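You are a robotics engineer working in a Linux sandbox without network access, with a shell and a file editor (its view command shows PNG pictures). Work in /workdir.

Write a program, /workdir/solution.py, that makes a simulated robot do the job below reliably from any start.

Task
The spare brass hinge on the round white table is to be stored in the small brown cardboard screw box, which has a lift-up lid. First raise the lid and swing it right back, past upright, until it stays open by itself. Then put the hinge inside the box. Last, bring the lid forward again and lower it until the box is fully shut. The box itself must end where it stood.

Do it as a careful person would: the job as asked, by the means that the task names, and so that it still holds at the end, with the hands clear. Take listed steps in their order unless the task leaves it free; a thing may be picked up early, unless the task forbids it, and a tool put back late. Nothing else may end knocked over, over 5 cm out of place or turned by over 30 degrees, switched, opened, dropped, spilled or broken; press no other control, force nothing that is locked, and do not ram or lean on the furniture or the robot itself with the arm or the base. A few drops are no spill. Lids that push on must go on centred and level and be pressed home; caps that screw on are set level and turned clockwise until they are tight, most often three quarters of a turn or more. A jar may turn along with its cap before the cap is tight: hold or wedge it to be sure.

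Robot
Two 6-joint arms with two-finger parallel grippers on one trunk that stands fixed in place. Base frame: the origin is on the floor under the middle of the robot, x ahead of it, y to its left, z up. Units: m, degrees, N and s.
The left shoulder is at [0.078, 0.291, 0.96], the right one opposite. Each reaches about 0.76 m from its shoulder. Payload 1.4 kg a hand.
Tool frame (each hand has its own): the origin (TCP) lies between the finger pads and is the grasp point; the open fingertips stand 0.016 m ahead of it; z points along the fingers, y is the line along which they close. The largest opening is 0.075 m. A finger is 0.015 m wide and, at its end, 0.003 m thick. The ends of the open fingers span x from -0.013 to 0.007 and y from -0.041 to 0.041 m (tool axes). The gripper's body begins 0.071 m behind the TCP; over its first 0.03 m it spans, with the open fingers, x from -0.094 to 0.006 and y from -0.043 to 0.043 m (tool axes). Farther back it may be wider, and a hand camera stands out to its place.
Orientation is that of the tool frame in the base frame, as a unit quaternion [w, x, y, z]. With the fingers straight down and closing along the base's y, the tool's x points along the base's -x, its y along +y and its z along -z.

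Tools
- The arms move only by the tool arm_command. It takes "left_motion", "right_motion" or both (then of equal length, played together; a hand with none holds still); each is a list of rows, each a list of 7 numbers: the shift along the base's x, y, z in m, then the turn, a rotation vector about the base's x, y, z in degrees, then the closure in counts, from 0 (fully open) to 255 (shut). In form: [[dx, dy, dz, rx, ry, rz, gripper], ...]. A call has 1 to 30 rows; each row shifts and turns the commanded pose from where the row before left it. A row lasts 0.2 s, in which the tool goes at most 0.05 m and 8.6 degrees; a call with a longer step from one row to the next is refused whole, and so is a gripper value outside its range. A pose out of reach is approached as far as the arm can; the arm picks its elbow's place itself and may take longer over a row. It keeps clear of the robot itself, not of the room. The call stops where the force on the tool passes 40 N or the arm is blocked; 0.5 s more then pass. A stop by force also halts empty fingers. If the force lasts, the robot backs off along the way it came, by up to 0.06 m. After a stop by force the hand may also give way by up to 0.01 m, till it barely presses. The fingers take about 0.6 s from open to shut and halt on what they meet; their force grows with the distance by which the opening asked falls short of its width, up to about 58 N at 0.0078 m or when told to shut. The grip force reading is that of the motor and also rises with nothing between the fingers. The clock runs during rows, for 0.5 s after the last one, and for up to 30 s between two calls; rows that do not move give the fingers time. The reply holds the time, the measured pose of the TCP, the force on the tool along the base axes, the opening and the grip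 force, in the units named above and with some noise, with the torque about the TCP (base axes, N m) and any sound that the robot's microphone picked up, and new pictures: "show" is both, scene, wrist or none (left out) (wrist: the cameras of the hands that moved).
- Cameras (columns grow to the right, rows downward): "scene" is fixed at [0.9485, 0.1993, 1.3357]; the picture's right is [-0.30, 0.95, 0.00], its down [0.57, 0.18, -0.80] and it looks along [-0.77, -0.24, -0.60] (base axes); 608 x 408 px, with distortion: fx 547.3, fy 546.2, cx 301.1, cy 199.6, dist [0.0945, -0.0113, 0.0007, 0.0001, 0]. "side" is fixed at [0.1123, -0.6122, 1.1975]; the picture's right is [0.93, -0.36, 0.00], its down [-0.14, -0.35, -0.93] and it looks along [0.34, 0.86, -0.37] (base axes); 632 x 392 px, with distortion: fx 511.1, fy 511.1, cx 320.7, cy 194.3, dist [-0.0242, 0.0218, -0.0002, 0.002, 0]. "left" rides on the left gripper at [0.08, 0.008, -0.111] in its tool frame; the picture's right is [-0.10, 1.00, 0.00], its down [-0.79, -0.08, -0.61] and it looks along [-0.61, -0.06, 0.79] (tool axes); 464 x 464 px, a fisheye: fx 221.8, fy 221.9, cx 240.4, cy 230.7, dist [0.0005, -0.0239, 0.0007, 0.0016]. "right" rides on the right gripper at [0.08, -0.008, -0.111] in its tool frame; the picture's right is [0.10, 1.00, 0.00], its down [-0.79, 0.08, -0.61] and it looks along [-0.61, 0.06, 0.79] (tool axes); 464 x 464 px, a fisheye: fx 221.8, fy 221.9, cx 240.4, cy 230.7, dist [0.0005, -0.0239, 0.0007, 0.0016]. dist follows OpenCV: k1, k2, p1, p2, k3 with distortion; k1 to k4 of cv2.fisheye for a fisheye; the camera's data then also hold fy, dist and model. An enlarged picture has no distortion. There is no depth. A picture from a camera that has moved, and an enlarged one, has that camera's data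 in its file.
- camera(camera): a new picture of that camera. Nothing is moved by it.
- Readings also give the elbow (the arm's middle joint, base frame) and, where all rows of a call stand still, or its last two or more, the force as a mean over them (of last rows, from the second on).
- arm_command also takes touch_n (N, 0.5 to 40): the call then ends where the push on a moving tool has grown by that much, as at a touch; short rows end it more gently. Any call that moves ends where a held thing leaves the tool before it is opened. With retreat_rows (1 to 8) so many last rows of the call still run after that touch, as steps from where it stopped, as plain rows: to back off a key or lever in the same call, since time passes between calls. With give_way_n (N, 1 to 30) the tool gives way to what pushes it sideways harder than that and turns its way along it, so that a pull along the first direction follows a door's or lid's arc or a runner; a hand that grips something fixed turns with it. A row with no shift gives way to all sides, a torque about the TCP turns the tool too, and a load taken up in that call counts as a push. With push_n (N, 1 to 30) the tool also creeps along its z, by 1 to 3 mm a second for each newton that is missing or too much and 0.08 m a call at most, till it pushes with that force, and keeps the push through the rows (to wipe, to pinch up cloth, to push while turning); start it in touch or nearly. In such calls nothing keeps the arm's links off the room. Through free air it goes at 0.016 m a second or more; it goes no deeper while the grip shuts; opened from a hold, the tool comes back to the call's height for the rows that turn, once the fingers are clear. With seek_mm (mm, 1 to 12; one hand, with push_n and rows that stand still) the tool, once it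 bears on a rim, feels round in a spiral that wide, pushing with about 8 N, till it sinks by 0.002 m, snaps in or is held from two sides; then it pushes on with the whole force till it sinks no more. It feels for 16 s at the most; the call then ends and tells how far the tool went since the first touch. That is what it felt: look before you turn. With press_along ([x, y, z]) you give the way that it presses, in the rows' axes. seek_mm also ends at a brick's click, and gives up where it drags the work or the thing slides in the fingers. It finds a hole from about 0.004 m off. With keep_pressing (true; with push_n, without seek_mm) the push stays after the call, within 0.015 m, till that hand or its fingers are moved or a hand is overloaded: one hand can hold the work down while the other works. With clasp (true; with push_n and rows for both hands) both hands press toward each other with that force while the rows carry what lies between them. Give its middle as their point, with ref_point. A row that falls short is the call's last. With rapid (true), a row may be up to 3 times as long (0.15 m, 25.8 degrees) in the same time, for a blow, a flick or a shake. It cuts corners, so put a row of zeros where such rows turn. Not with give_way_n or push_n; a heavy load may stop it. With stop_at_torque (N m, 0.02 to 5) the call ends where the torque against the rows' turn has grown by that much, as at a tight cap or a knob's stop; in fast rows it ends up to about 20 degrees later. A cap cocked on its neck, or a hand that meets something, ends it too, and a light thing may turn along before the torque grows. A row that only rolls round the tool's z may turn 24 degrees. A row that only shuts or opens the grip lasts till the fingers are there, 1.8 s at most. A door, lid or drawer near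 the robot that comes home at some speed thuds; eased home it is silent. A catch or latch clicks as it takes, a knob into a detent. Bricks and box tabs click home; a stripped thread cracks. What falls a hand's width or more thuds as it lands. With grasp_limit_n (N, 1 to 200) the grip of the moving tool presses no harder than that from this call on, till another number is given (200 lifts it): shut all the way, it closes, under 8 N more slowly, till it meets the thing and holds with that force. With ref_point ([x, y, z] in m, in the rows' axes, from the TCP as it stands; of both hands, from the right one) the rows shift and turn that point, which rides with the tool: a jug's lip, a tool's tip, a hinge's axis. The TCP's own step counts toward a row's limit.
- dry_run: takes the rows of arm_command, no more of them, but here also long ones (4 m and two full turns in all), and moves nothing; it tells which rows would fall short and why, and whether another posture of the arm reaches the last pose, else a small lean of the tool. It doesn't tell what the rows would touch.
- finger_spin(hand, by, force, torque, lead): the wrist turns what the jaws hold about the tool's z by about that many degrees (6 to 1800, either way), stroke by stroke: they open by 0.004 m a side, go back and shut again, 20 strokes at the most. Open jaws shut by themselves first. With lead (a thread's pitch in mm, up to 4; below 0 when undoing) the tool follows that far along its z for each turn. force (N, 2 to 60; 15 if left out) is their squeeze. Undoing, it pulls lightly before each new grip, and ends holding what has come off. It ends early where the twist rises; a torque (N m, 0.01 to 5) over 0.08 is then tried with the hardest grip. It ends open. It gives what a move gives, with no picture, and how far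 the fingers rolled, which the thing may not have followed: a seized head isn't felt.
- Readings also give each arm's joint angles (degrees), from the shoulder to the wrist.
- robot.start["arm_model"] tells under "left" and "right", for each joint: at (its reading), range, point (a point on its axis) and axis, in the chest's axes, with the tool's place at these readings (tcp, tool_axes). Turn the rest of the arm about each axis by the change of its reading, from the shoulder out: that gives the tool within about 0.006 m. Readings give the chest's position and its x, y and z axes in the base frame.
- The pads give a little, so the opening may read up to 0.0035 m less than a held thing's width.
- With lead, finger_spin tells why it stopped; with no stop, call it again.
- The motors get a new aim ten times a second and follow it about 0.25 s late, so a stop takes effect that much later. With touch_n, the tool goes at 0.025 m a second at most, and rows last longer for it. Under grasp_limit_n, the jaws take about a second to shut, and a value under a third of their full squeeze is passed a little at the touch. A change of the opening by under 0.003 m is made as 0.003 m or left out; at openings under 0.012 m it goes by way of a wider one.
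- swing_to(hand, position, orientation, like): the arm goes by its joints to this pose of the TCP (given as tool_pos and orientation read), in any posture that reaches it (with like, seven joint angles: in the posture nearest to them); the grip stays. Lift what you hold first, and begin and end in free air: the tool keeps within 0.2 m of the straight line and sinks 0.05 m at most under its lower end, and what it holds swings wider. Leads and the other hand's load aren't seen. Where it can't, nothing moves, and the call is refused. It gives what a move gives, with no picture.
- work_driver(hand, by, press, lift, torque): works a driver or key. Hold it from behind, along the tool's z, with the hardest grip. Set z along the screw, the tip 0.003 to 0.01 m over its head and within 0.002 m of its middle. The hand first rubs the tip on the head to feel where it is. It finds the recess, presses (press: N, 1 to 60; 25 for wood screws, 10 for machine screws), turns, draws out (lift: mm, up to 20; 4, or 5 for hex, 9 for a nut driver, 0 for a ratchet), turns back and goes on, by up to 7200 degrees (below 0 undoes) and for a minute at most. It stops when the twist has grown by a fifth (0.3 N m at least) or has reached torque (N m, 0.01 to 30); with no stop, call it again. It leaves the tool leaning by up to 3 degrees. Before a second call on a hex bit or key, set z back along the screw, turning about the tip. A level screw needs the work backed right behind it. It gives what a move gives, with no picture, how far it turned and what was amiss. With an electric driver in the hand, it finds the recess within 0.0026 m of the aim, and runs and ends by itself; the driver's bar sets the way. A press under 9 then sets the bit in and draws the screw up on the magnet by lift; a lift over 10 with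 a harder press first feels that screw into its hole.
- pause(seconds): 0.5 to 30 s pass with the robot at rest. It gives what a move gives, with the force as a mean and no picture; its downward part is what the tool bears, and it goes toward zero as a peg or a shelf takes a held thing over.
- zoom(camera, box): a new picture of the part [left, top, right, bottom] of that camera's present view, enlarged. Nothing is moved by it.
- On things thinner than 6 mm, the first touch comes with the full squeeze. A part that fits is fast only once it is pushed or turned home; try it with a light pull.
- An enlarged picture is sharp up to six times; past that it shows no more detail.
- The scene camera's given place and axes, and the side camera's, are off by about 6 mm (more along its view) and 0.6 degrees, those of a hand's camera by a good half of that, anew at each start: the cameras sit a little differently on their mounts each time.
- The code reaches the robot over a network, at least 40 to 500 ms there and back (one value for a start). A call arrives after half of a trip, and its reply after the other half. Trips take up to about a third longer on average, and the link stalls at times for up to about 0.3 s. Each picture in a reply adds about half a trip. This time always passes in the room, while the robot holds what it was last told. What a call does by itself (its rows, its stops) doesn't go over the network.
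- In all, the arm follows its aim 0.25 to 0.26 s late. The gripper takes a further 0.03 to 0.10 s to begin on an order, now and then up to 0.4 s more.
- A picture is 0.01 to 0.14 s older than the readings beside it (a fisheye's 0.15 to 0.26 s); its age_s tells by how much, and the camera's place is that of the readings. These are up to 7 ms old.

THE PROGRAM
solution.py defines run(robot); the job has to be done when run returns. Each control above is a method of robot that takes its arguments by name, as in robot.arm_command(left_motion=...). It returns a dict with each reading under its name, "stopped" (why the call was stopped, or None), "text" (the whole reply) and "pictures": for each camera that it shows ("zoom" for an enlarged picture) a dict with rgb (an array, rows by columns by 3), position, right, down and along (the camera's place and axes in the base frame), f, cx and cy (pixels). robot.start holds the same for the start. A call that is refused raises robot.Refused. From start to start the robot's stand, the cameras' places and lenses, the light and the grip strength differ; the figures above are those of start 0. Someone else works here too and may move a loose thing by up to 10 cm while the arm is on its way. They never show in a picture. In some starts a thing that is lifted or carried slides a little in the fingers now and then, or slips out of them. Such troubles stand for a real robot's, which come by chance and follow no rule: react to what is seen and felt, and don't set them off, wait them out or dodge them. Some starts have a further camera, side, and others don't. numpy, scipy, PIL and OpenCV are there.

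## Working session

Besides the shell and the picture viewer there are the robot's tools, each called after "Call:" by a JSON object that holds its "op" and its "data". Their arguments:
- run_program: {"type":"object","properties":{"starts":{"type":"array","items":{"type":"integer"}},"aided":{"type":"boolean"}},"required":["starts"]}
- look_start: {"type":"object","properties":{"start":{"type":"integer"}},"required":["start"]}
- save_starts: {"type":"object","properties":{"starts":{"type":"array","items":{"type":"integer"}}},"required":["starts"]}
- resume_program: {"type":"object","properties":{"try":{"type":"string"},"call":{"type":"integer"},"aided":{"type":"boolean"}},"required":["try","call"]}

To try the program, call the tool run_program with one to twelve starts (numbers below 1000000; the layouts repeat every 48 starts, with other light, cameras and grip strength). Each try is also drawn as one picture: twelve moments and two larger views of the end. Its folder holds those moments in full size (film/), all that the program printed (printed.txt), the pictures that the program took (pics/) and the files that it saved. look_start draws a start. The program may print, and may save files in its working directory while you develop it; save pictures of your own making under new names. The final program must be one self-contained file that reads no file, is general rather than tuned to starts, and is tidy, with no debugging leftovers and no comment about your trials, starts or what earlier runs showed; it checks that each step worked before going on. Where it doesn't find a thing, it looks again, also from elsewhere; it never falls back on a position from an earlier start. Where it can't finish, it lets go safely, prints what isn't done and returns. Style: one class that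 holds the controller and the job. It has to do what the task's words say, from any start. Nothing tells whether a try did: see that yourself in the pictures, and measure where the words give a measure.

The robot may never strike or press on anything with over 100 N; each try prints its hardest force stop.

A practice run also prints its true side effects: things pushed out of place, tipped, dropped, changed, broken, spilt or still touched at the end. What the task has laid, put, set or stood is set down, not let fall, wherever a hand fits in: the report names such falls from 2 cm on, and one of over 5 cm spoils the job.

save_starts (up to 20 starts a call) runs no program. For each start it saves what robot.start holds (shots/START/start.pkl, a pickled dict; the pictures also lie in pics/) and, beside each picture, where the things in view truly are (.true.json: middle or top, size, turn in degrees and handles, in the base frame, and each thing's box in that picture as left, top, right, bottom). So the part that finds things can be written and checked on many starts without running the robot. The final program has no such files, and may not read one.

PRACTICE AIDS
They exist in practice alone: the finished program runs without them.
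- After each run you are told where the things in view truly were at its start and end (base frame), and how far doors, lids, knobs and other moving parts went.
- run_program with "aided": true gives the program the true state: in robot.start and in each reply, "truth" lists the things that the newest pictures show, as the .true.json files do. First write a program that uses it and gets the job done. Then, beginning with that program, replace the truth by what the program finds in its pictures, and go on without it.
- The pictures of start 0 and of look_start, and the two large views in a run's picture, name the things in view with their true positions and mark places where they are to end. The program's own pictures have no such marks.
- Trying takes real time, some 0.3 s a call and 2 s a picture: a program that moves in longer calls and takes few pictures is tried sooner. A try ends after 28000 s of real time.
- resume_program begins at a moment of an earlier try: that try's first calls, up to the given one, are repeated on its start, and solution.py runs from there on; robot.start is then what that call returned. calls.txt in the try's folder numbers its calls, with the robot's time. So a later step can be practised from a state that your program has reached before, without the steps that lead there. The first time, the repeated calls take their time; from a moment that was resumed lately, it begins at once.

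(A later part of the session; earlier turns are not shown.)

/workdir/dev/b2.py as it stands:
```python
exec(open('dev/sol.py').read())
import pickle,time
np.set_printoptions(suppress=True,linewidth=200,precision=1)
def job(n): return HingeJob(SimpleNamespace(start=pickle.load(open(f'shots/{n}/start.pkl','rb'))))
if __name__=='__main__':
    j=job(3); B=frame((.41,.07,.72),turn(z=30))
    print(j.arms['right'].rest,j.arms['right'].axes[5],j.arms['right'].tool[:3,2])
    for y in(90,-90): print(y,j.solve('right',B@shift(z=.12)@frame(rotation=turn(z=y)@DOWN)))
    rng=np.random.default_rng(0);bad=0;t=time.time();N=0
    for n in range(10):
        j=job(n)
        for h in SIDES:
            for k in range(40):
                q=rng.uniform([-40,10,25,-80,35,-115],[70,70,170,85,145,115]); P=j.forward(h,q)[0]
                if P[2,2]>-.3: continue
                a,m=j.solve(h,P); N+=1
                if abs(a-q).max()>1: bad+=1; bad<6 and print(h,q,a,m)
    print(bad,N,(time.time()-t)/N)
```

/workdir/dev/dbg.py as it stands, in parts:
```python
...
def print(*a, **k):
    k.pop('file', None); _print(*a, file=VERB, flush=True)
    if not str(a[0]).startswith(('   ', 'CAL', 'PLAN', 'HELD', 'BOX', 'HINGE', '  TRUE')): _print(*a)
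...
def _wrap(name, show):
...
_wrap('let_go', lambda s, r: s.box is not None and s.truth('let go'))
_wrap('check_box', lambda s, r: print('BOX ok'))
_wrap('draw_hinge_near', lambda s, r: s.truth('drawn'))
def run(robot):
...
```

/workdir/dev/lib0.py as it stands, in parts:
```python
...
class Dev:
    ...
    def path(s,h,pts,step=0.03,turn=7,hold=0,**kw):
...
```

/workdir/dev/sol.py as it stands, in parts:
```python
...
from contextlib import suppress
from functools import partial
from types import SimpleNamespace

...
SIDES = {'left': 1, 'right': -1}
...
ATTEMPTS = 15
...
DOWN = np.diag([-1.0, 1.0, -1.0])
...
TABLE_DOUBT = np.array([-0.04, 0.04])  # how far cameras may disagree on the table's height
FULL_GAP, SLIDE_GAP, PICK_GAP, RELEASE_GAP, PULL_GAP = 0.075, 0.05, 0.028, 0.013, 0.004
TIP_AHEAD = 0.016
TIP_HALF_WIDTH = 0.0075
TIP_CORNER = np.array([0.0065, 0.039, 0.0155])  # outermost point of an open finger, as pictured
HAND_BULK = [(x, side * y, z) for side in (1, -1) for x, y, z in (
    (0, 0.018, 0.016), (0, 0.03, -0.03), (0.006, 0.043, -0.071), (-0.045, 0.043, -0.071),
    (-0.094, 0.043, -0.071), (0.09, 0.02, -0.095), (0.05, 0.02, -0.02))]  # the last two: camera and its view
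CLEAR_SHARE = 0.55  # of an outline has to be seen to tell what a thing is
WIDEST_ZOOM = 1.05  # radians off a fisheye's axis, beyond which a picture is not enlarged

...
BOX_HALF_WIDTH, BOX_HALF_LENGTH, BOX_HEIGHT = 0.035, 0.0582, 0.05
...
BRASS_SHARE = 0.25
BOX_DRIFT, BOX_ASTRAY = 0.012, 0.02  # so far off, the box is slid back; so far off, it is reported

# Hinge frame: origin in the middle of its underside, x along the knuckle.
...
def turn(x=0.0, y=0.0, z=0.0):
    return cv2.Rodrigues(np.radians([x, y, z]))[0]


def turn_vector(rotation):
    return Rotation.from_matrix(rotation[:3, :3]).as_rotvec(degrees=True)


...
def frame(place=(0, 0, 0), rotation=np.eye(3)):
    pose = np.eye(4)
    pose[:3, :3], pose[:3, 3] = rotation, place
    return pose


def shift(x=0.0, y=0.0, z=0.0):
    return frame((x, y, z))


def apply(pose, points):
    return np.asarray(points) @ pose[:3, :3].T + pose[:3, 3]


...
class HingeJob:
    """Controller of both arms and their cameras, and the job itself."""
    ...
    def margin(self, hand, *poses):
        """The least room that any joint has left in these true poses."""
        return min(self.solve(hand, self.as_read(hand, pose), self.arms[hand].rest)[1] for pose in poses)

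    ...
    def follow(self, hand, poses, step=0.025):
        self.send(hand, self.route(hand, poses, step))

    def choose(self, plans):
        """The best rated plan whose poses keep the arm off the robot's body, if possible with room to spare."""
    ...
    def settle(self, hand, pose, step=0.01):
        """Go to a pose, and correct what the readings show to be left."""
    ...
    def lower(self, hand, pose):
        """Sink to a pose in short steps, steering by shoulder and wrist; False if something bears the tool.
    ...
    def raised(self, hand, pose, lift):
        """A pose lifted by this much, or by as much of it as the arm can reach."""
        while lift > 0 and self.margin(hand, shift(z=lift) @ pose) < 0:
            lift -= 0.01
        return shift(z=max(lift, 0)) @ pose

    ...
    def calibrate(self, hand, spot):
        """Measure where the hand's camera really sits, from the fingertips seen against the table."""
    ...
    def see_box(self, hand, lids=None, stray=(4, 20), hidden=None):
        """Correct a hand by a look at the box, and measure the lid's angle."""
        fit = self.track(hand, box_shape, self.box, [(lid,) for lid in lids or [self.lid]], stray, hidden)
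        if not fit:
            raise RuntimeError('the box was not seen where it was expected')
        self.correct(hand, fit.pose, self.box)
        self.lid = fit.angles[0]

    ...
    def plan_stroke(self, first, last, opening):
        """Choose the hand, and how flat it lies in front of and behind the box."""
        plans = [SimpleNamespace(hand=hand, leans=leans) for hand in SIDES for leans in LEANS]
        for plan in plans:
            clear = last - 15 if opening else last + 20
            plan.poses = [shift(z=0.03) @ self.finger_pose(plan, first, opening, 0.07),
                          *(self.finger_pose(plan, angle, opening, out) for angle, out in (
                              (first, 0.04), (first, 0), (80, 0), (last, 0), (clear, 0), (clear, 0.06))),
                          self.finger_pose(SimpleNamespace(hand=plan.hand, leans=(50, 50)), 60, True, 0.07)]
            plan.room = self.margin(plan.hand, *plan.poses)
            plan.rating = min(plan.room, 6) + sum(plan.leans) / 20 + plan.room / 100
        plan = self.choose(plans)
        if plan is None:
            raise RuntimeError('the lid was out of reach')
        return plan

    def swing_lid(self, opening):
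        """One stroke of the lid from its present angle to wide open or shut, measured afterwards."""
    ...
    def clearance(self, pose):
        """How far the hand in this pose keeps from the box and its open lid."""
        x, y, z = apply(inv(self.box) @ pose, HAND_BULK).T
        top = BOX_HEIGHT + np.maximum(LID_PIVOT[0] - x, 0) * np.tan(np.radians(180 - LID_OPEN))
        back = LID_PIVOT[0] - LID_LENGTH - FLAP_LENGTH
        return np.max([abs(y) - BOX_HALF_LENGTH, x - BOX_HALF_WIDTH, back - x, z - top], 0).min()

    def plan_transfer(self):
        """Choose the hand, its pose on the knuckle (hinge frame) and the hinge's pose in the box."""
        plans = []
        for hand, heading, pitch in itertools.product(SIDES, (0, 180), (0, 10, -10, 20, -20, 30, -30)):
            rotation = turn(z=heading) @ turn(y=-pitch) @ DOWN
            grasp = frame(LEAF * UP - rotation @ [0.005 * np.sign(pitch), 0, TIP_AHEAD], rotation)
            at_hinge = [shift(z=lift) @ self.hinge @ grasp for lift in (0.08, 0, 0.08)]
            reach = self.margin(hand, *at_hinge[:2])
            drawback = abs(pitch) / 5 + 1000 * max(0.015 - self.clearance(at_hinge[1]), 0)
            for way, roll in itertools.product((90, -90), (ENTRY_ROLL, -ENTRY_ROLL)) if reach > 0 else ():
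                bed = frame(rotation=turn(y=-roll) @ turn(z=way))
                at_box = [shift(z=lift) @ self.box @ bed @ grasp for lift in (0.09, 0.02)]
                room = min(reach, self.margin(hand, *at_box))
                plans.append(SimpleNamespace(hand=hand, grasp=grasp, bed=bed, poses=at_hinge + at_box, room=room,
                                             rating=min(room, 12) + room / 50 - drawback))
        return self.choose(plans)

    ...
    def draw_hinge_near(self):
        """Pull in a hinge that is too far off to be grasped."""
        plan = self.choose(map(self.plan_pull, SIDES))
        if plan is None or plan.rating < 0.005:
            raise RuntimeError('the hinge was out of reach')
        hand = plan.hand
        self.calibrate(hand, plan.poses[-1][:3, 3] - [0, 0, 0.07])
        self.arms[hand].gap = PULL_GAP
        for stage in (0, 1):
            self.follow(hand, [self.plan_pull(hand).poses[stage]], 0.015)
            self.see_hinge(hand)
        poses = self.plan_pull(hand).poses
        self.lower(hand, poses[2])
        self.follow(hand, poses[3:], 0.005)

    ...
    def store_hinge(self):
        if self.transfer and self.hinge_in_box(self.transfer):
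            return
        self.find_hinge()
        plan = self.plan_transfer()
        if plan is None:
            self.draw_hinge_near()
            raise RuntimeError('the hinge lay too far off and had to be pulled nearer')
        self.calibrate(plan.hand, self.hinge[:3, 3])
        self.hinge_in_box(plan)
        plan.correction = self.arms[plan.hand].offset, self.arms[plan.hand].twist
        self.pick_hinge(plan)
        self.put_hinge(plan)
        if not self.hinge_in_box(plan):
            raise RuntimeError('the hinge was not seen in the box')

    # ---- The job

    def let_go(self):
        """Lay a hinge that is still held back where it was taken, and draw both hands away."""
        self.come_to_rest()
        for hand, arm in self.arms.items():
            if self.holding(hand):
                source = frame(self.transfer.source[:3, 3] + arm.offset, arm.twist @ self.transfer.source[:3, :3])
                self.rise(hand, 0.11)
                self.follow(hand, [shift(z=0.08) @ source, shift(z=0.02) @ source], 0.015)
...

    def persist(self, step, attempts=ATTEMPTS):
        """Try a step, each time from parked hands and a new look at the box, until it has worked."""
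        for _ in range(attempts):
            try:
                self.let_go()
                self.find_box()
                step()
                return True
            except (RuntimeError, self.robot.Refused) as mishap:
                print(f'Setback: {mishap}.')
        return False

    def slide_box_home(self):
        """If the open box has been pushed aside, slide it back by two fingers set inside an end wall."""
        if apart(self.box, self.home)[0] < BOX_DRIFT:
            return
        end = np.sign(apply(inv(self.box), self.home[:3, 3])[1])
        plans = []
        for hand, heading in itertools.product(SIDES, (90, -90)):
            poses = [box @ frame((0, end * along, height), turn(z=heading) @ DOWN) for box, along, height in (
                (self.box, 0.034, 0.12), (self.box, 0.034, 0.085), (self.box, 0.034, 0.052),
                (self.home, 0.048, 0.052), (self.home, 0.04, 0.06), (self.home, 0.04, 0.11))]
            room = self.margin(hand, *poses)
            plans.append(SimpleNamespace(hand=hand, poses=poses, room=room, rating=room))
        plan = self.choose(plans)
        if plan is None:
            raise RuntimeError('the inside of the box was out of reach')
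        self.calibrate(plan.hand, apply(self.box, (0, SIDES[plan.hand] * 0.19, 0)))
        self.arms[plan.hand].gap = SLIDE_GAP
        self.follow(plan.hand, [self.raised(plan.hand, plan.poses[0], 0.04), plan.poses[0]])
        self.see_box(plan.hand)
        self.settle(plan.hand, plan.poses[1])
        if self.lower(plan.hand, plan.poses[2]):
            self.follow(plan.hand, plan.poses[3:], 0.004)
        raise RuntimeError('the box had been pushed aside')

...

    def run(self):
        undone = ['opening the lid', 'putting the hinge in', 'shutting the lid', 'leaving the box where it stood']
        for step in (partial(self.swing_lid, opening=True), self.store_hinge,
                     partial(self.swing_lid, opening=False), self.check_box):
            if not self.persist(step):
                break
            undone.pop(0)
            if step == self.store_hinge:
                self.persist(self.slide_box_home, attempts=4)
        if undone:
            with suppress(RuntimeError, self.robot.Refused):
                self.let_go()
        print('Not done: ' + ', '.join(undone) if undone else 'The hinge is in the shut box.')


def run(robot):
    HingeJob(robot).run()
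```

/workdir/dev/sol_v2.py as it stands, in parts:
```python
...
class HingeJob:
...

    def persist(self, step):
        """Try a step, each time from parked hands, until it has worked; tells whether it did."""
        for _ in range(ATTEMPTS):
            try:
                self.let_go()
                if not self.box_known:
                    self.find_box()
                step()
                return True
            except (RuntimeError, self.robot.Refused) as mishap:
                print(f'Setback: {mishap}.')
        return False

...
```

```bash
cd /workdir; python - <<'E'
s=open('dev/sol.py').read()
def rep(a,b):
    global s
    assert s.count(a)==1,(s.count(a),a)
    s=s.replace(a,b)
def between(a,b,new):
    global s
    i=s.index(a); j=s.index(b,i); s=s[:i]+new+s[j:]
rep("leans=(50, 50)), 60, True, 0.07)]","leans=(40, 40)), 60, True, 0.07)]")
between("HAND_BULK = [","CLEAR_SHARE",'''HAND_BULK = [(x, side * y, z) for side in (1, -1) for x, y, z in (
    *np.linspace((0.007, 0.018, 0.016), (0.006, 0.043, -0.071), 4),  # a finger's straight edge
    *np.linspace((-0.013, 0.02, 0), (-0.094, 0.043, -0.071), 12),  # its sloping back
    (0.09, 0.02, -0.095), (0.05, 0.02, -0.02))]  # the camera and its line of sight
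''')
rep("(0, 10, -10, 20, -20, 30, -30)","(0, 10, -10, 20, 30)")
rep("FULL_GAP, SLIDE_GAP,","FULL_GAP, PUSH_GAP,")
rep("= 0.075, 0.05, 0.028","= 0.075, 0.04, 0.028")
rep("BOX_DRIFT, BOX_ASTRAY = 0.012, 0.02  # so far off, the box is slid back; so far off, it is reported\n","BOX_DRIFT, BOX_ASTRAY = 0.009, 0.02  # so far off across a wall, the box is pushed back; so far off, it is not home\n")
between("    def slide_box_home(self):","def run(robot):",'''    def run(self):
        steps = [('opening the lid', lambda: self.swing_lid(opening=True)),
                 ('putting the hinge into the box', self.store_hinge),
                 ('shutting the lid', lambda: self.swing_lid(opening=False)),
                 ('leaving the box where it stood', self.restore_box)]
        while steps and self.persist(steps[0][1]):
            steps.pop(0)
        if steps:
            with suppress(RuntimeError, self.robot.Refused):
                self.let_go()
        print('Not done: ' + ', '.join(name for name, _ in steps) if steps else 'The hinge is in the shut box.')


''')
rep("def persist(self, step, attempts=ATTEMPTS):","def persist(self, step):")
rep("for _ in range(attempts):","for _ in range(ATTEMPTS):")
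rep("from functools import partial\n","")
rep("    # ---- The job\n",'''    # ---- The box's place

    def push_box(self, side, depth):
        """Push the shut box home by two fingers on the wall that faces this way, so deep from its middle."""
        poses = [box @ frame(rotation=turn(z=side)) @ frame((depth + TIP_HALF_WIDTH + gap, 0, height), DOWN)
                 for box, gap, height in ((self.box, 0.02, 0.11), (self.box, 0.02, 0.04), (self.home, 0, 0.04),
                                          (self.home, 0.015, 0.04), (self.home, 0.015, 0.11))]
        rooms = {hand: self.margin(hand, *poses) for hand in SIDES}
        plan = self.choose(SimpleNamespace(hand=hand, poses=poses, room=room, rating=room)
                           for hand, room in rooms.items())
        if plan is None:
            raise RuntimeError('the wall of the box was out of reach')
        hand = plan.hand
        self.calibrate(hand, apply(self.box, (0, SIDES[hand] * 0.19, 0)))
        self.arms[hand].gap = PUSH_GAP
        self.follow(hand, [self.raised(hand, poses[0], 0.04), poses[0]])
        self.see_box(hand)
        if self.lower(hand, poses[1]):
            self.follow(hand, poses[2:], 0.004)

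    def restore_box(self):
        """Check that the box stands where it stood, and push it back if it has been nudged away."""
        x, y, _ = apply(inv(self.home), self.box[:3, 3])
        if max(abs(y), -x) > BOX_DRIFT:
            self.push_box(*((90 * np.sign(y), BOX_HALF_LENGTH) if abs(y) > -x else (180, BOX_HALF_WIDTH)))
            raise RuntimeError('the box had been nudged and was pushed back')
        if np.hypot(x, y) > BOX_ASTRAY:
            raise RuntimeError('the box stood too far forward')

    # ---- The job
''')
open('dev/sol.py','w').write(s)
d=open('dev/dbg.py').read()
d=d.replace("_wrap('check_box', lambda s, r: print('BOX ok'))\n","")
open('dev/dbg.py','w').write(d)
E
cat > dev/r7.py <<'E'
import sys;sys.path.insert(0,'dev')
from b2 import *
HingeJob.choose=lambda s,plans: max((p for p in plans if p.room>0),key=lambda p:p.rating,default=None)
for n,(b,f) in enumerate([((.46,.07),30),((.375,-.205),-15),((.36,.02),30),((.41,.07),30)]):
    j=job(n); j.box=j.home=frame((*b,.72),turn(z=f)); out=[]
    for side,depth in((90,.058),(-90,.058),(180,.035)):
        poses=[j.box @ frame(rotation=turn(z=side)) @ frame((depth+.0075+g,0,h),DOWN) for g,h in((.02,.11),(0,.04))]
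        out.append((side,[round(j.margin(h,*poses)) for h in SIDES]))
    print(n,out); out=[]
    for (x,y,yaw) in((0,-.097,90),(0,-.105,90),(0,-.115,90),(0,-.09,0),(0.02,-.105,60),(-.03,-.105,120),(.075,-.04,90),(-.07,-.11,0)):
        j.hinge=j.box@frame((x,y,0),turn(z=yaw)); P=j.plan_transfer()
        out.append('X' if P is None else '%s%d r%d c%d'%(P.hand[0],round(np.degrees(np.arccos(-P.grasp[2,2]))),P.room,1000*j.clearance(P.poses[1])))
    print('  ',' | '.join(out))
E
python dev/r7.py
```

```text
0 [(90, [-23, -90]), (-90, [-90, -90]), (180, [8, -47])]
   l20 r10 c-15 | l30 r32 c-10 | l30 r28 c0 | r20 r24 c5 | r30 r12 c15 | r10 r15 c-10 | l20 r17 c6 | r0 r14 c8
1 [(90, [-6, 35]), (-90, [-90, 15]), (180, [-18, -20])]
   r30 r34 c18 | r20 r36 c16 | r20 r36 c21 | r0 r46 c5 | r30 r34 c15 | r20 r8 c7 | r0 r13 c10 | r10 r41 c11
2 [(90, [-39, 19]), (-90, [-90, 26]), (180, [23, -41])]
   r30 r25 c18 | r20 r28 c16 | r20 r27 c21 | r0 r28 c5 | r30 r40 c15 | r0 r37 c-6 | r0 r20 c10 | l10 r14 c15
3 [(90, [-27, -90]), (-90, [-90, 20]), (180, [13, -42])]
   r30 r22 c18 | r20 r22 c16 | r20 r22 c21 | r10 r21 c4 | r30 r38 c15 | r0 r24 c-6 | l10 r22 c8 | l10 r15 c15
```

```bash
cd /workdir; python - <<'E'
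s=open('dev/sol.py').read()
def rep(a,b):
    global s
    assert s.count(a)==1,(s.count(a),a)
    s=s.replace(a,b)
def between(a,b,new):
    global s
    i=s.index(a); j=s.index(b,i); s=s[:i]+new+s[j:]
rep("""            reach = self.margin(hand, *at_hinge[:2])
            drawback = abs(pitch) / 5 + 1000 * max(0.015 - self.clearance(at_hinge[1]), 0)
""","""            reach = min(self.margin(hand, *at_hinge[:2]), 1000 * self.clearance(at_hinge[1]))
""")
rep("room / 50 - drawback))","min(room, 40) / 50 - abs(pitch) / 5))")
rep("Pull in a hinge that is too far off to be grasped.","Pull in a hinge that is too far off, or too close to the box, to be grasped.")
rep("'the hinge lay too far off and had to be pulled nearer'","'the hinge could not be grasped where it lay, and was pulled nearer'")
between("    def push_box(self","    def restore_box(self",'''    def plan_push(self, side, depth):
        """Choose how two fingertips push the wall that faces this way and lies so far from the box's middle."""
        plans = []
        for hand, (facing, pitch), roll in itertools.product(SIDES, ((1, 0), (1, 25), (-1, 30)), (0, 20, -20)):
            rotation = turn(x=roll) @ turn(y=pitch) @ turn(z=90 - 90 * facing) @ DOWN
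            touch = frame([depth, 0, 0.03] - rotation @ [facing * TIP_HALF_WIDTH, 0, TIP_AHEAD], rotation)
            poses = [box @ frame(rotation=turn(z=side)) @ shift(gap, 0, lift) @ touch for box, gap, lift in (
                (self.box, 0.02, 0.07), (self.box, 0.02, 0), (self.home, 0, 0), (self.home, 0.015, 0),
                (self.home, 0.015, 0.07))]
            room = self.margin(hand, *poses)
            plans.append(SimpleNamespace(hand=hand, poses=poses, room=room, rating=min(room, 15) - abs(roll) / 5))
        plan = self.choose(plans)
        if plan is None:
            raise RuntimeError('the wall of the box was out of reach')
        return plan

    def push_box(self, plan):
        hand = plan.hand
        self.calibrate(hand, apply(self.box, (0, SIDES[hand] * 0.19, 0)))
        self.arms[hand].gap = PUSH_GAP
        self.follow(hand, [self.raised(hand, plan.poses[0], 0.05), plan.poses[0]])
        self.see_box(hand)
        self.settle(hand, plan.poses[0])
        if self.lower(hand, plan.poses[1]):
            self.follow(hand, plan.poses[2:], 0.004)

''')
rep("""            self.push_box(*((90 * np.sign(y), BOX_HALF_LENGTH) if abs(y) > -x else (180, BOX_HALF_WIDTH)))
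""","""            wall = (90 * np.sign(y), BOX_HALF_LENGTH) if abs(y) > -x else (180, BOX_HALF_WIDTH)
            self.push_box(self.plan_push(*wall))
""")
open('dev/sol.py','w').write(s)
d=open('dev/dbg.py').read()
d=d.replace("_wrap('draw_hinge_near'","_wrap('plan_push', lambda s, r, *a: print('PUSH', a[0], r.hand, turn_vector(inv(s.box) @ r.poses[0] @ frame(rotation=DOWN)), round(r.room)))\n_wrap('draw_hinge_near'")
open('dev/dbg.py','w').write(d)
E
cat > dev/r7.py <<'E'
import sys;sys.path.insert(0,'dev')
from b2 import *
HingeJob.choose=lambda s,plans: max((p for p in plans if p.room>0),key=lambda p:p.rating,default=None)
for n,(b,f) in enumerate([((.46,.07),30),((.375,-.205),-15),((.36,.02),30),((.41,.07),30)]):
    j=job(n); j.box=j.home=frame((*b,.72),turn(z=f)); out=[]
    for side,depth in((90,.058),(-90,.058),(180,.035)):
        try: P=j.plan_push(side,depth); out.append((side,P.hand,round(P.room),np.round((inv(j.box)@P.poses[0])[:3,2],1).tolist()))
        except RuntimeError: out.append((side,None))
    print(n,out); out=[]
    for (x,y,yaw) in((0,-.097,90),(0,-.105,90),(0,-.115,90),(0,-.09,0),(0.02,-.105,60),(-.03,-.105,120),(.075,-.04,90),(-.07,-.11,0)):
        j.hinge=j.box@frame((x,y,0),turn(z=yaw)); P=j.plan_transfer()
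        if P is None: Q=j.choose(map(j.plan_pull,SIDES))
        out.append('X pull %s'%(Q and (Q.hand[0],round(Q.rating*1000)),) if P is None else '%s%d r%d c%d'%(P.hand[0],round(np.degrees(np.arccos(-P.grasp[2,2]))),P.room,1000*j.clearance(P.poses[1])))
    print('  ',' | '.join(out))
E
python dev/r7.py
```

```text
0 [(90, 'left', 53, [-0.0, -0.5, -0.9]), (-90, 'right', 27, [0.3, 0.0, -0.9]), (180, 'left', 17, [0.4, -0.0, -0.9])]
   X pull ('r', 0) | X pull ('r', 6) | X pull ('r', 14) | r20 r5 c5 | r30 r12 c15 | X pull ('r', 5) | l20 r6 c6 | r0 r8 c8
1 [(90, 'left', 22, [0.0, -0.5, -0.9]), (-90, 'right', 15, [0.0, 0.0, -1.0]), (180, 'left', 21, [0.5, -0.0, -0.9])]
   r30 r18 c18 | r20 r16 c16 | r10 r11 c11 | r0 r5 c5 | r30 r15 c15 | r20 r7 c7 | r0 r10 c10 | r10 r11 c11
2 [(90, 'left', 34, [-0.0, -0.5, -0.9]), (-90, 'right', 26, [0.0, 0.0, -1.0]), (180, 'left', 23, [0.0, 0.0, -1.0])]
   r30 r18 c18 | r20 r16 c16 | r10 r11 c11 | l0 r5 c5 | r30 r15 c15 | X pull ('r', 6) | r0 r10 c10 | l0 r12 c12
3 [(90, 'left', 40, [-0.0, -0.5, -0.9]), (-90, 'right', 19, [0.0, 0.0, -1.0]), (180, 'left', 23, [0.4, -0.0, -0.9])]
   r30 r18 c18 | r20 r16 c16 | r10 r11 c11 | l10 r4 c4 | r30 r15 c15 | X pull ('r', 7) | l10 r8 c8 | l0 r12 c12
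```

```bash
cd /workdir; wc -l dev/sol.py; sed -n 1,330p dev/sol.py
```

```text
938 dev/sol.py
"""Open the screw box, lay the brass hinge in it and shut it again.

Box and hinge are located by fitting their outlines to enlarged pictures. A fixed camera gives
the first estimate; a hand's own camera, calibrated on its fingertips, corrects that arm's
readings before every contact. Poses are 4 x 4 matrices, lengths metres, angles degrees.
"""
import itertools
from contextlib import suppress
from types import SimpleNamespace

import cv2
import numpy as np
from numpy.linalg import inv, norm
from scipy.ndimage import gaussian_filter1d, map_coordinates
from scipy.spatial.transform import Rotation

SIDES = {'left': 1, 'right': -1}
UP = np.array([0.0, 0.0, 1.0])
ATTEMPTS = 15

# Arm and gripper; points are in the tool frame.
DOWN = np.diag([-1.0, 1.0, -1.0])
JOINTS = [0, 1, 3, 4, 5, 6]
JOINT_LAG = np.array([0.2, 0.7, 0.45, 0.35, 0.3, 0.25])  # friction keeps joints this far behind
STRAIGHT_ELBOW = 32  # a straighter arm is hard to steer
OVERREACH = 6  # how far a corrected pose may pass a joint's planning limit
WORK_DEPTHS = np.array([0.4, 0.1])  # how far under the chest a table can be worked on
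TABLE_DOUBT = np.array([-0.04, 0.04])  # how far cameras may disagree on the table's height
FULL_GAP, PUSH_GAP, PICK_GAP, RELEASE_GAP, PULL_GAP = 0.075, 0.04, 0.028, 0.013, 0.004
TIP_AHEAD = 0.016
TIP_HALF_WIDTH = 0.0075
TIP_CORNER = np.array([0.0065, 0.039, 0.0155])  # outermost point of an open finger, as pictured
HAND_BULK = [(x, side * y, z) for side in (1, -1) for x, y, z in (
    *np.linspace((0.007, 0.018, 0.016), (0.006, 0.043, -0.071), 4),  # a finger's straight edge
    *np.linspace((-0.013, 0.02, 0), (-0.094, 0.043, -0.071), 12),  # its sloping back
    (0.09, 0.02, -0.095), (0.05, 0.02, -0.02))]  # the camera and its line of sight
CLEAR_SHARE = 0.55  # of an outline has to be seen to tell what a thing is
WIDEST_ZOOM = 1.05  # radians off a fisheye's axis, beyond which a picture is not enlarged

# Box frame: origin in the middle of its base, x toward the flap, y along the lid's fold.
BOX_HALF_WIDTH, BOX_HALF_LENGTH, BOX_HEIGHT = 0.035, 0.0582, 0.05
LID_PIVOT = np.array([-0.035, 0.0, 0.0514])
LID_LENGTH, CARD = 0.0647, 0.0012
FLAP_LENGTH, FLAP_HALF_WIDTH, FLAP_CORNER = 0.0236, 0.0533, 0.009
LID_ANGLES = (0, 15, 35, 60, 90, 120, 145)
LID_BACK, LID_OPEN, LID_SHUT = 142, 138, 2
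LEANS = ((70, 68), (70, 62), (68, 55), (62, 50), (55, 42), (50, 36))  # of the hand, before and behind the box
SCREWS_TOP = 0.012
ENTRY_ROLL = 15
BRASS_SHARE = 0.25
BOX_DRIFT, BOX_ASTRAY = 0.009, 0.02  # so far off across a wall, the box is pushed back; so far off, it is not home

# Hinge frame: origin in the middle of its underside, x along the knuckle.
HINGE_HALF_LENGTH, HINGE_HALF_WIDTH, LEAF, KNUCKLE_RADIUS = 0.038, 0.0305, 0.002, 0.0035


def turn(x=0.0, y=0.0, z=0.0):
    return cv2.Rodrigues(np.radians([x, y, z]))[0]


def turn_vector(rotation):
    return Rotation.from_matrix(rotation[:3, :3]).as_rotvec(degrees=True)


def turn_between(a, b):
    return Rotation.align_vectors([b / norm(b)], [a / norm(a)])[0].as_matrix()


def frame(place=(0, 0, 0), rotation=np.eye(3)):
    pose = np.eye(4)
    pose[:3, :3], pose[:3, 3] = rotation, place
    return pose


def shift(x=0.0, y=0.0, z=0.0):
    return frame((x, y, z))


def apply(pose, points):
    return np.asarray(points) @ pose[:3, :3].T + pose[:3, 3]


def levelled(pose):
    return frame(pose[:3, 3], turn_between(pose[:3, 2], UP) @ pose[:3, :3])


def step_between(a, b):
    """Shift and turn vector that lead from one pose to another."""
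    return np.r_[b[:3, 3] - a[:3, 3], turn_vector(b @ inv(a))]


def apart(a, b):
    """Distance and angle between two poses."""
    return norm(step_between(a, b).reshape(2, 3), axis=1)


def prism(polygon, low, high):
    return np.array([[x, y, z] for z in (low, high) for x, y in polygon])


def mirrored(half):
    return [(x, side * y) for x, y in half for side in (1, -1)]


def box_shape(lid, flap=0.0):
    """Body, lid and flap as convex solids."""
    body = prism(mirrored([(-BOX_HALF_WIDTH, BOX_HALF_LENGTH), (BOX_HALF_WIDTH, BOX_HALF_LENGTH)]),
                 0, BOX_HEIGHT)
    top = prism(mirrored([(0, BOX_HALF_LENGTH), (LID_LENGTH, BOX_HALF_LENGTH)]), -CARD / 2, CARD / 2)
    corner = [(FLAP_LENGTH + FLAP_CORNER * (np.cos(a) - 1), FLAP_HALF_WIDTH + FLAP_CORNER * (np.sin(a) - 1))
              for a in np.radians([0, 30, 60, 90])]
    tab = prism(mirrored([(0, FLAP_HALF_WIDTH)] + corner), -CARD / 2, CARD / 2)
    lid_pose = frame(LID_PIVOT, turn(y=-lid))
    return [body, apply(lid_pose, top), apply(lid_pose @ frame((LID_LENGTH, 0, 0), turn(y=flap)), tab)]


def hinge_shape():
    """Leaves and knuckle as convex solids."""
    leaves = prism(mirrored([(-HINGE_HALF_LENGTH, HINGE_HALF_WIDTH), (HINGE_HALF_LENGTH, HINGE_HALF_WIDTH)]),
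                   0, LEAF)
    ring = [(KNUCKLE_RADIUS * np.cos(a), KNUCKLE_RADIUS * (1 + np.sin(a))) for a in np.radians(range(0, 360, 45))]
    return [leaves, prism(ring, -HINGE_HALF_LENGTH, HINGE_HALF_LENGTH)[:, [2, 0, 1]]]


def camera_pose(picture):
    return frame(picture['position'], np.array([picture['right'], picture['down'], picture['along']]).T)


def project(picture, points):
    """Pixels of points given in the camera's frame."""
    x = points[:, :2] / np.maximum(points[:, 2:], 1e-3)
    r = norm(x, axis=1, keepdims=True) + 1e-9
    if picture.get('model') == 'fisheye':
        a = np.arctan(r)
        x = x * a / r * np.polyval([*picture['dist'][::-1], 1], a * a)
    elif picture.get('model') == 'radial':
        x = x * np.polyval([picture['dist'][1], picture['dist'][0], 1], np.minimum(r * r, 1))
    return x * [picture['f'], picture.get('fy', picture['f'])] + [picture['cx'], picture['cy']]


def sight_line(picture, pixel):
    """Unit direction of a pixel of an enlarged picture, in the camera's frame."""
    line = np.array([pixel[0] - picture['cx'], pixel[1] - picture['cy'], picture['f']])
    return line / norm(line)


def analyse(picture, pose):
    """A picture taken from a pose, balanced on the white table, with brownness, brightness and glare."""
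    image = cv2.GaussianBlur(picture['rgb'].astype(np.float32), (0, 0), 0.7)
    bright = image.mean(2)
    brown = (image[..., 0] - image[..., 2]) / (bright + 8)
    table = bright >= np.percentile(bright, 70)
    table &= abs(brown - np.percentile(brown[table], 25)) < 0.05
    image /= np.maximum(np.median(image[table], 0), 1)
    bright = image.mean(2)
    brown = (image[..., 0] - image[..., 2]) / (bright + 0.05)
    glare = np.clip((bright - 1.04) / 0.1, 0, 1) * (picture['rgb'].max(2) > 235)
    return SimpleNamespace(picture=picture, pose=pose, image=image, bright=bright, brown=brown,
                           mask=(brown > 0.3) & (bright > 0.12), glare=glare)


def pixels(view, pose, points):
    return project(view.picture, apply(inv(view.pose) @ pose, points))


def blacked_out(view, pose, solids):
    """The view without what lies at or behind these solids."""
    rgb = view.picture['rgb'].copy()
    for solid in solids:
        hull = cv2.convexHull(pixels(view, pose, solid).astype(np.int32))
        cv2.polylines(cv2.fillConvexPoly(rgb, hull, (0, 0, 0)), [hull], True, (0, 0, 0), 7)
    return analyse({**view.picture, 'rgb': rgb}, view.pose)


def blobs(view, gap):
    """Hulls of the brown patches that lie on the table, the best surrounded first."""
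    patch = np.ones((gap, gap), np.uint8)
    mask = cv2.morphologyEx(view.mask.astype(np.uint8), cv2.MORPH_CLOSE, patch)
    table = (abs(view.brown) < 0.18) & (view.bright > 0.45)
    found = []
    for contour in cv2.findContours(mask, cv2.RETR_LIST, cv2.CHAIN_APPROX_SIMPLE)[0]:
        hull = cv2.convexHull(contour)
        if cv2.contourArea(contour, oriented=True) < -6 * gap ** 2:
            near = cv2.dilate(cv2.fillConvexPoly(np.zeros_like(mask), hull, 1), patch)
            share = table[cv2.dilate(near, patch) > near]
            if share.size and share.mean() > 0.45:
                found.append((share.mean(), hull))
    return [hull for _, hull in sorted(found, key=lambda item: -item[0])]


def blob_poses(view, hull, solids):
    """Upright poses, one for each heading, in which the solids have the blob's place and size."""
    def measure(polygon):
        m = cv2.moments(polygon)
        return sight_line(view.picture, (m['m10'] / m['m00'], m['m01'] / m['m00'])), np.sqrt(m['m00'])

    line, size = measure(hull)
    corners = np.concatenate(solids)
    for heading in range(0, 360, 15):
        place = line * 0.5
        for _ in range(3):
            pose = frame(apply(view.pose, place), turn(z=heading))
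            own_line, own_size = measure(cv2.convexHull(pixels(view, pose, corners).astype(np.float32)))
            place = turn_between(own_line, line) @ place * own_size / size
        yield frame(apply(view.pose, place), turn(z=heading))


def align(view, pose, solids, reach):
    """Slide the silhouette by up to reach pixels onto the brown area; gives score and pose."""
    evidence = np.select([view.mask | (view.glare > 0.5), view.bright < 0.25], [1, 0], -1).astype(np.float32)[::2, ::2]
    shape = np.zeros(evidence.shape, np.uint8)
    for solid in solids:
        cv2.fillConvexPoly(shape, cv2.convexHull(np.round(pixels(view, pose, solid) / 2).astype(np.int32)), 1)
    template = 1.5 * shape - 0.5 * cv2.dilate(shape, np.ones((15, 15), np.uint8))
    scores = cv2.matchTemplate(np.pad(evidence, reach // 2), template.astype(np.float32), cv2.TM_CCORR)
    row, column = np.unravel_index(scores.argmax(), scores.shape)
    middle = apply(inv(view.pose) @ pose, np.concatenate(solids).mean(0))
    offset = np.array([2 * column - reach, 2 * row - reach, 0]) * middle[2] / view.picture['f']
    return scores.max(), view.pose @ frame(rotation=turn_between(middle, middle + offset)) @ inv(view.pose) @ pose


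def outline(solids):
    """Samples on the joint outline of projected solids: weights of their corners, outward normals."""
    hulls, first = [], 0
    for corners in solids:
        order = cv2.convexHull(corners.astype(np.float32), returnPoints=False).ravel()
        starts = corners[order]
        sides = np.roll(starts, -1, 0) - starts
        normals = sides[:, ::-1] * [1, -1] / (norm(sides, axis=1, keepdims=True) + 1e-9)
        normals *= np.sign(((starts - starts.mean(0)) * normals).sum())
        hulls.append((order + first, starts, sides, normals))
        first += len(corners)
    unit, weights, outward = np.eye(first), [], []
    for hull in hulls:
        for i, j, start, side, normal in zip(hull[0], np.roll(hull[0], -1), *hull[1:]):
            count = int(min(norm(side), 1500) / 5)
            along = (np.arange(count)[:, None] + 0.5) / max(count, 1)
            for other in hulls:
                if other is not hull:
                    beyond = (start + along * side + 0.2 * normal) @ other[3].T - (other[1] * other[3]).sum(1)
                    along = along[beyond.max(1) > 0]
            weights.extend((1 - along) * unit[i] + along * unit[j])
            outward.extend([normal] * len(along))
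    return np.reshape(weights, (-1, first)), np.reshape(outward, (-1, 2))


def find_edges(view, points, normals, reach):
    """Distance along each normal to a step from brown to table, and whether there is one."""
    steps = np.arange(-reach - 5, reach + 5.01, 0.5)
    lines = (points[:, None] + steps[None, :, None] * normals[:, None]).T[::-1].transpose(0, 2, 1)
    brown, glare, *colour = (map_coordinates(layer, lines, order=1, mode='nearest')
                             for layer in (view.brown, view.glare, *view.image.transpose(2, 0, 1)))
    colour = np.stack(colour, -1)
    brown = np.clip((brown - 0.15) / 0.25, glare, 1)
    drop = gaussian_filter1d(brown[:, :-12] - brown[:, 12:], 1.5, axis=1)
    drop = (drop * (1 - 0.3 * (steps[6:-6] / (reach + 2)) ** 2))[:, 4:-4]
    rows, best = np.arange(len(points)), drop.argmax(1) + 10
    profile = colour[rows[:, None], best[:, None] + np.arange(-7, 8)]
    profile = profile - profile[:, -1:]
    inside = (profile * profile[:, :1]).sum(2) / ((profile[:, :1] ** 2).sum(2) + 1e-9)
    distance = steps[best - 7] + (np.clip(inside, 0, 1).sum(1) - 0.5) / 2
    edge = points + distance[:, None] * normals
    framed = (edge > 4).all(1) & (edge < np.array(view.brown.shape[::-1]) - 5).all(1)
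    return distance, framed & (drop.max(1) > 0.5) & (colour[rows, best + 9].mean(1) > 0.33)


def fit_outline(view, shape, pose, angles, spread):
    """Fit a pose, and the shape's own angles, to the edges; spread is how far each may stray."""
    middle = np.concatenate(shape(*angles)).mean(0)

    def varied(x):
        rotation = turn(*x[:3])
        return pose @ frame(middle - rotation @ middle + x[3:6] / 1000, rotation), np.add(angles, x[6:])

    def solids(x):
        moved, own = varied(x)
        return [pixels(view, moved, solid) for solid in shape(*own)]

    x, firmness = np.zeros(len(spread)), np.diag(1.0 / np.square(spread))
    for reach in (30, 20, 12, 6, 4, 4):
        weights, normals = outline(solids(x))
        if len(weights) < 20:
            return None
        points = weights @ np.concatenate(solids(x))
        distance, seen = find_edges(view, points, normals, reach)
        slopes = np.stack([((weights @ np.concatenate(solids(x + 0.01 * unit)) - points) * normals).sum(1) / 0.01
                           for unit in np.eye(len(x))], 1)
        change, scale = np.zeros(len(x)), reach / 5
        for _ in range(8):
            trust = seen / (scale ** 2 + (distance - slopes @ change) ** 2) / 2
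            change = np.linalg.solve(slopes.T @ (trust[:, None] * slopes) + firmness,
                                     slopes.T @ (trust * distance) - firmness @ x)
        x += change
    pose, angles = varied(x)
    tolerance = max(1.2, 0.0005 * view.picture['f'] / norm(pose[:3, 3] - view.pose[:3, 3]))
    agreeing = seen & (abs(distance - slopes @ change) < tolerance)
    return SimpleNamespace(pose=pose, angles=angles, count=agreeing.sum(), share=agreeing.mean(),
                           purity=agreeing.sum() / max(seen.sum(), 1))


def best_fit(view, shape, guesses, spread, reach):
    """Fit the most promising of several (pose, angles) guesses."""
    ranked = sorted(((*align(view, pose, shape(*angles), reach), angles) for pose, angles in guesses),
                    key=lambda guess: -guess[0])
    fits = [fit_outline(view, shape, pose, angles, spread) for _, pose, angles in ranked[:4]]
    return max(filter(None, fits), key=lambda fit: fit.count * fit.purity, default=None)


def fingertip_pixels(picture, expected):
    """The outermost pixel of either dark finger, or None unless both stand clear and bright-backed."""
    bright = cv2.GaussianBlur(picture['rgb'].max(2).astype(np.float32), (0, 0), 0.8)
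    across = (expected[1] - expected[0]) / (2000 * TIP_CORNER[1])
    upward = np.array([across[1], -across[0]])
    columns, rows = np.arange(-16, 16, 0.1), np.arange(18, -24, -0.1)
    tips = []
    for centre in expected:
        grid = (centre + columns[None, :, None] * across + rows[:, None, None] * upward).astype(np.float32)
        patch = cv2.remap(bright, grid, None, cv2.INTER_LINEAR, borderMode=cv2.BORDER_REPLICATE)
        dark, light = np.percentile(patch[-40:], 10), np.percentile(patch[:150], 60)
        labels = cv2.connectedComponents((patch < (dark + light) / 2).astype(np.uint8))[1]
        finger = labels == np.bincount(labels[-1], minlength=2)[1:].argmax() + 1
        top = np.argmax(finger.sum(1) >= 5)
        if light < 1.5 * dark or not 0 < top < len(rows) - 12 or not 28 <= finger[top + 12].sum() <= 48:
            return None
        tips.append(centre + columns[finger[top + 12]].mean() * across + rows[top] * upward)
    return tips


class HingeJob:
    """Controller of both arms and their cameras, and the job itself."""
```

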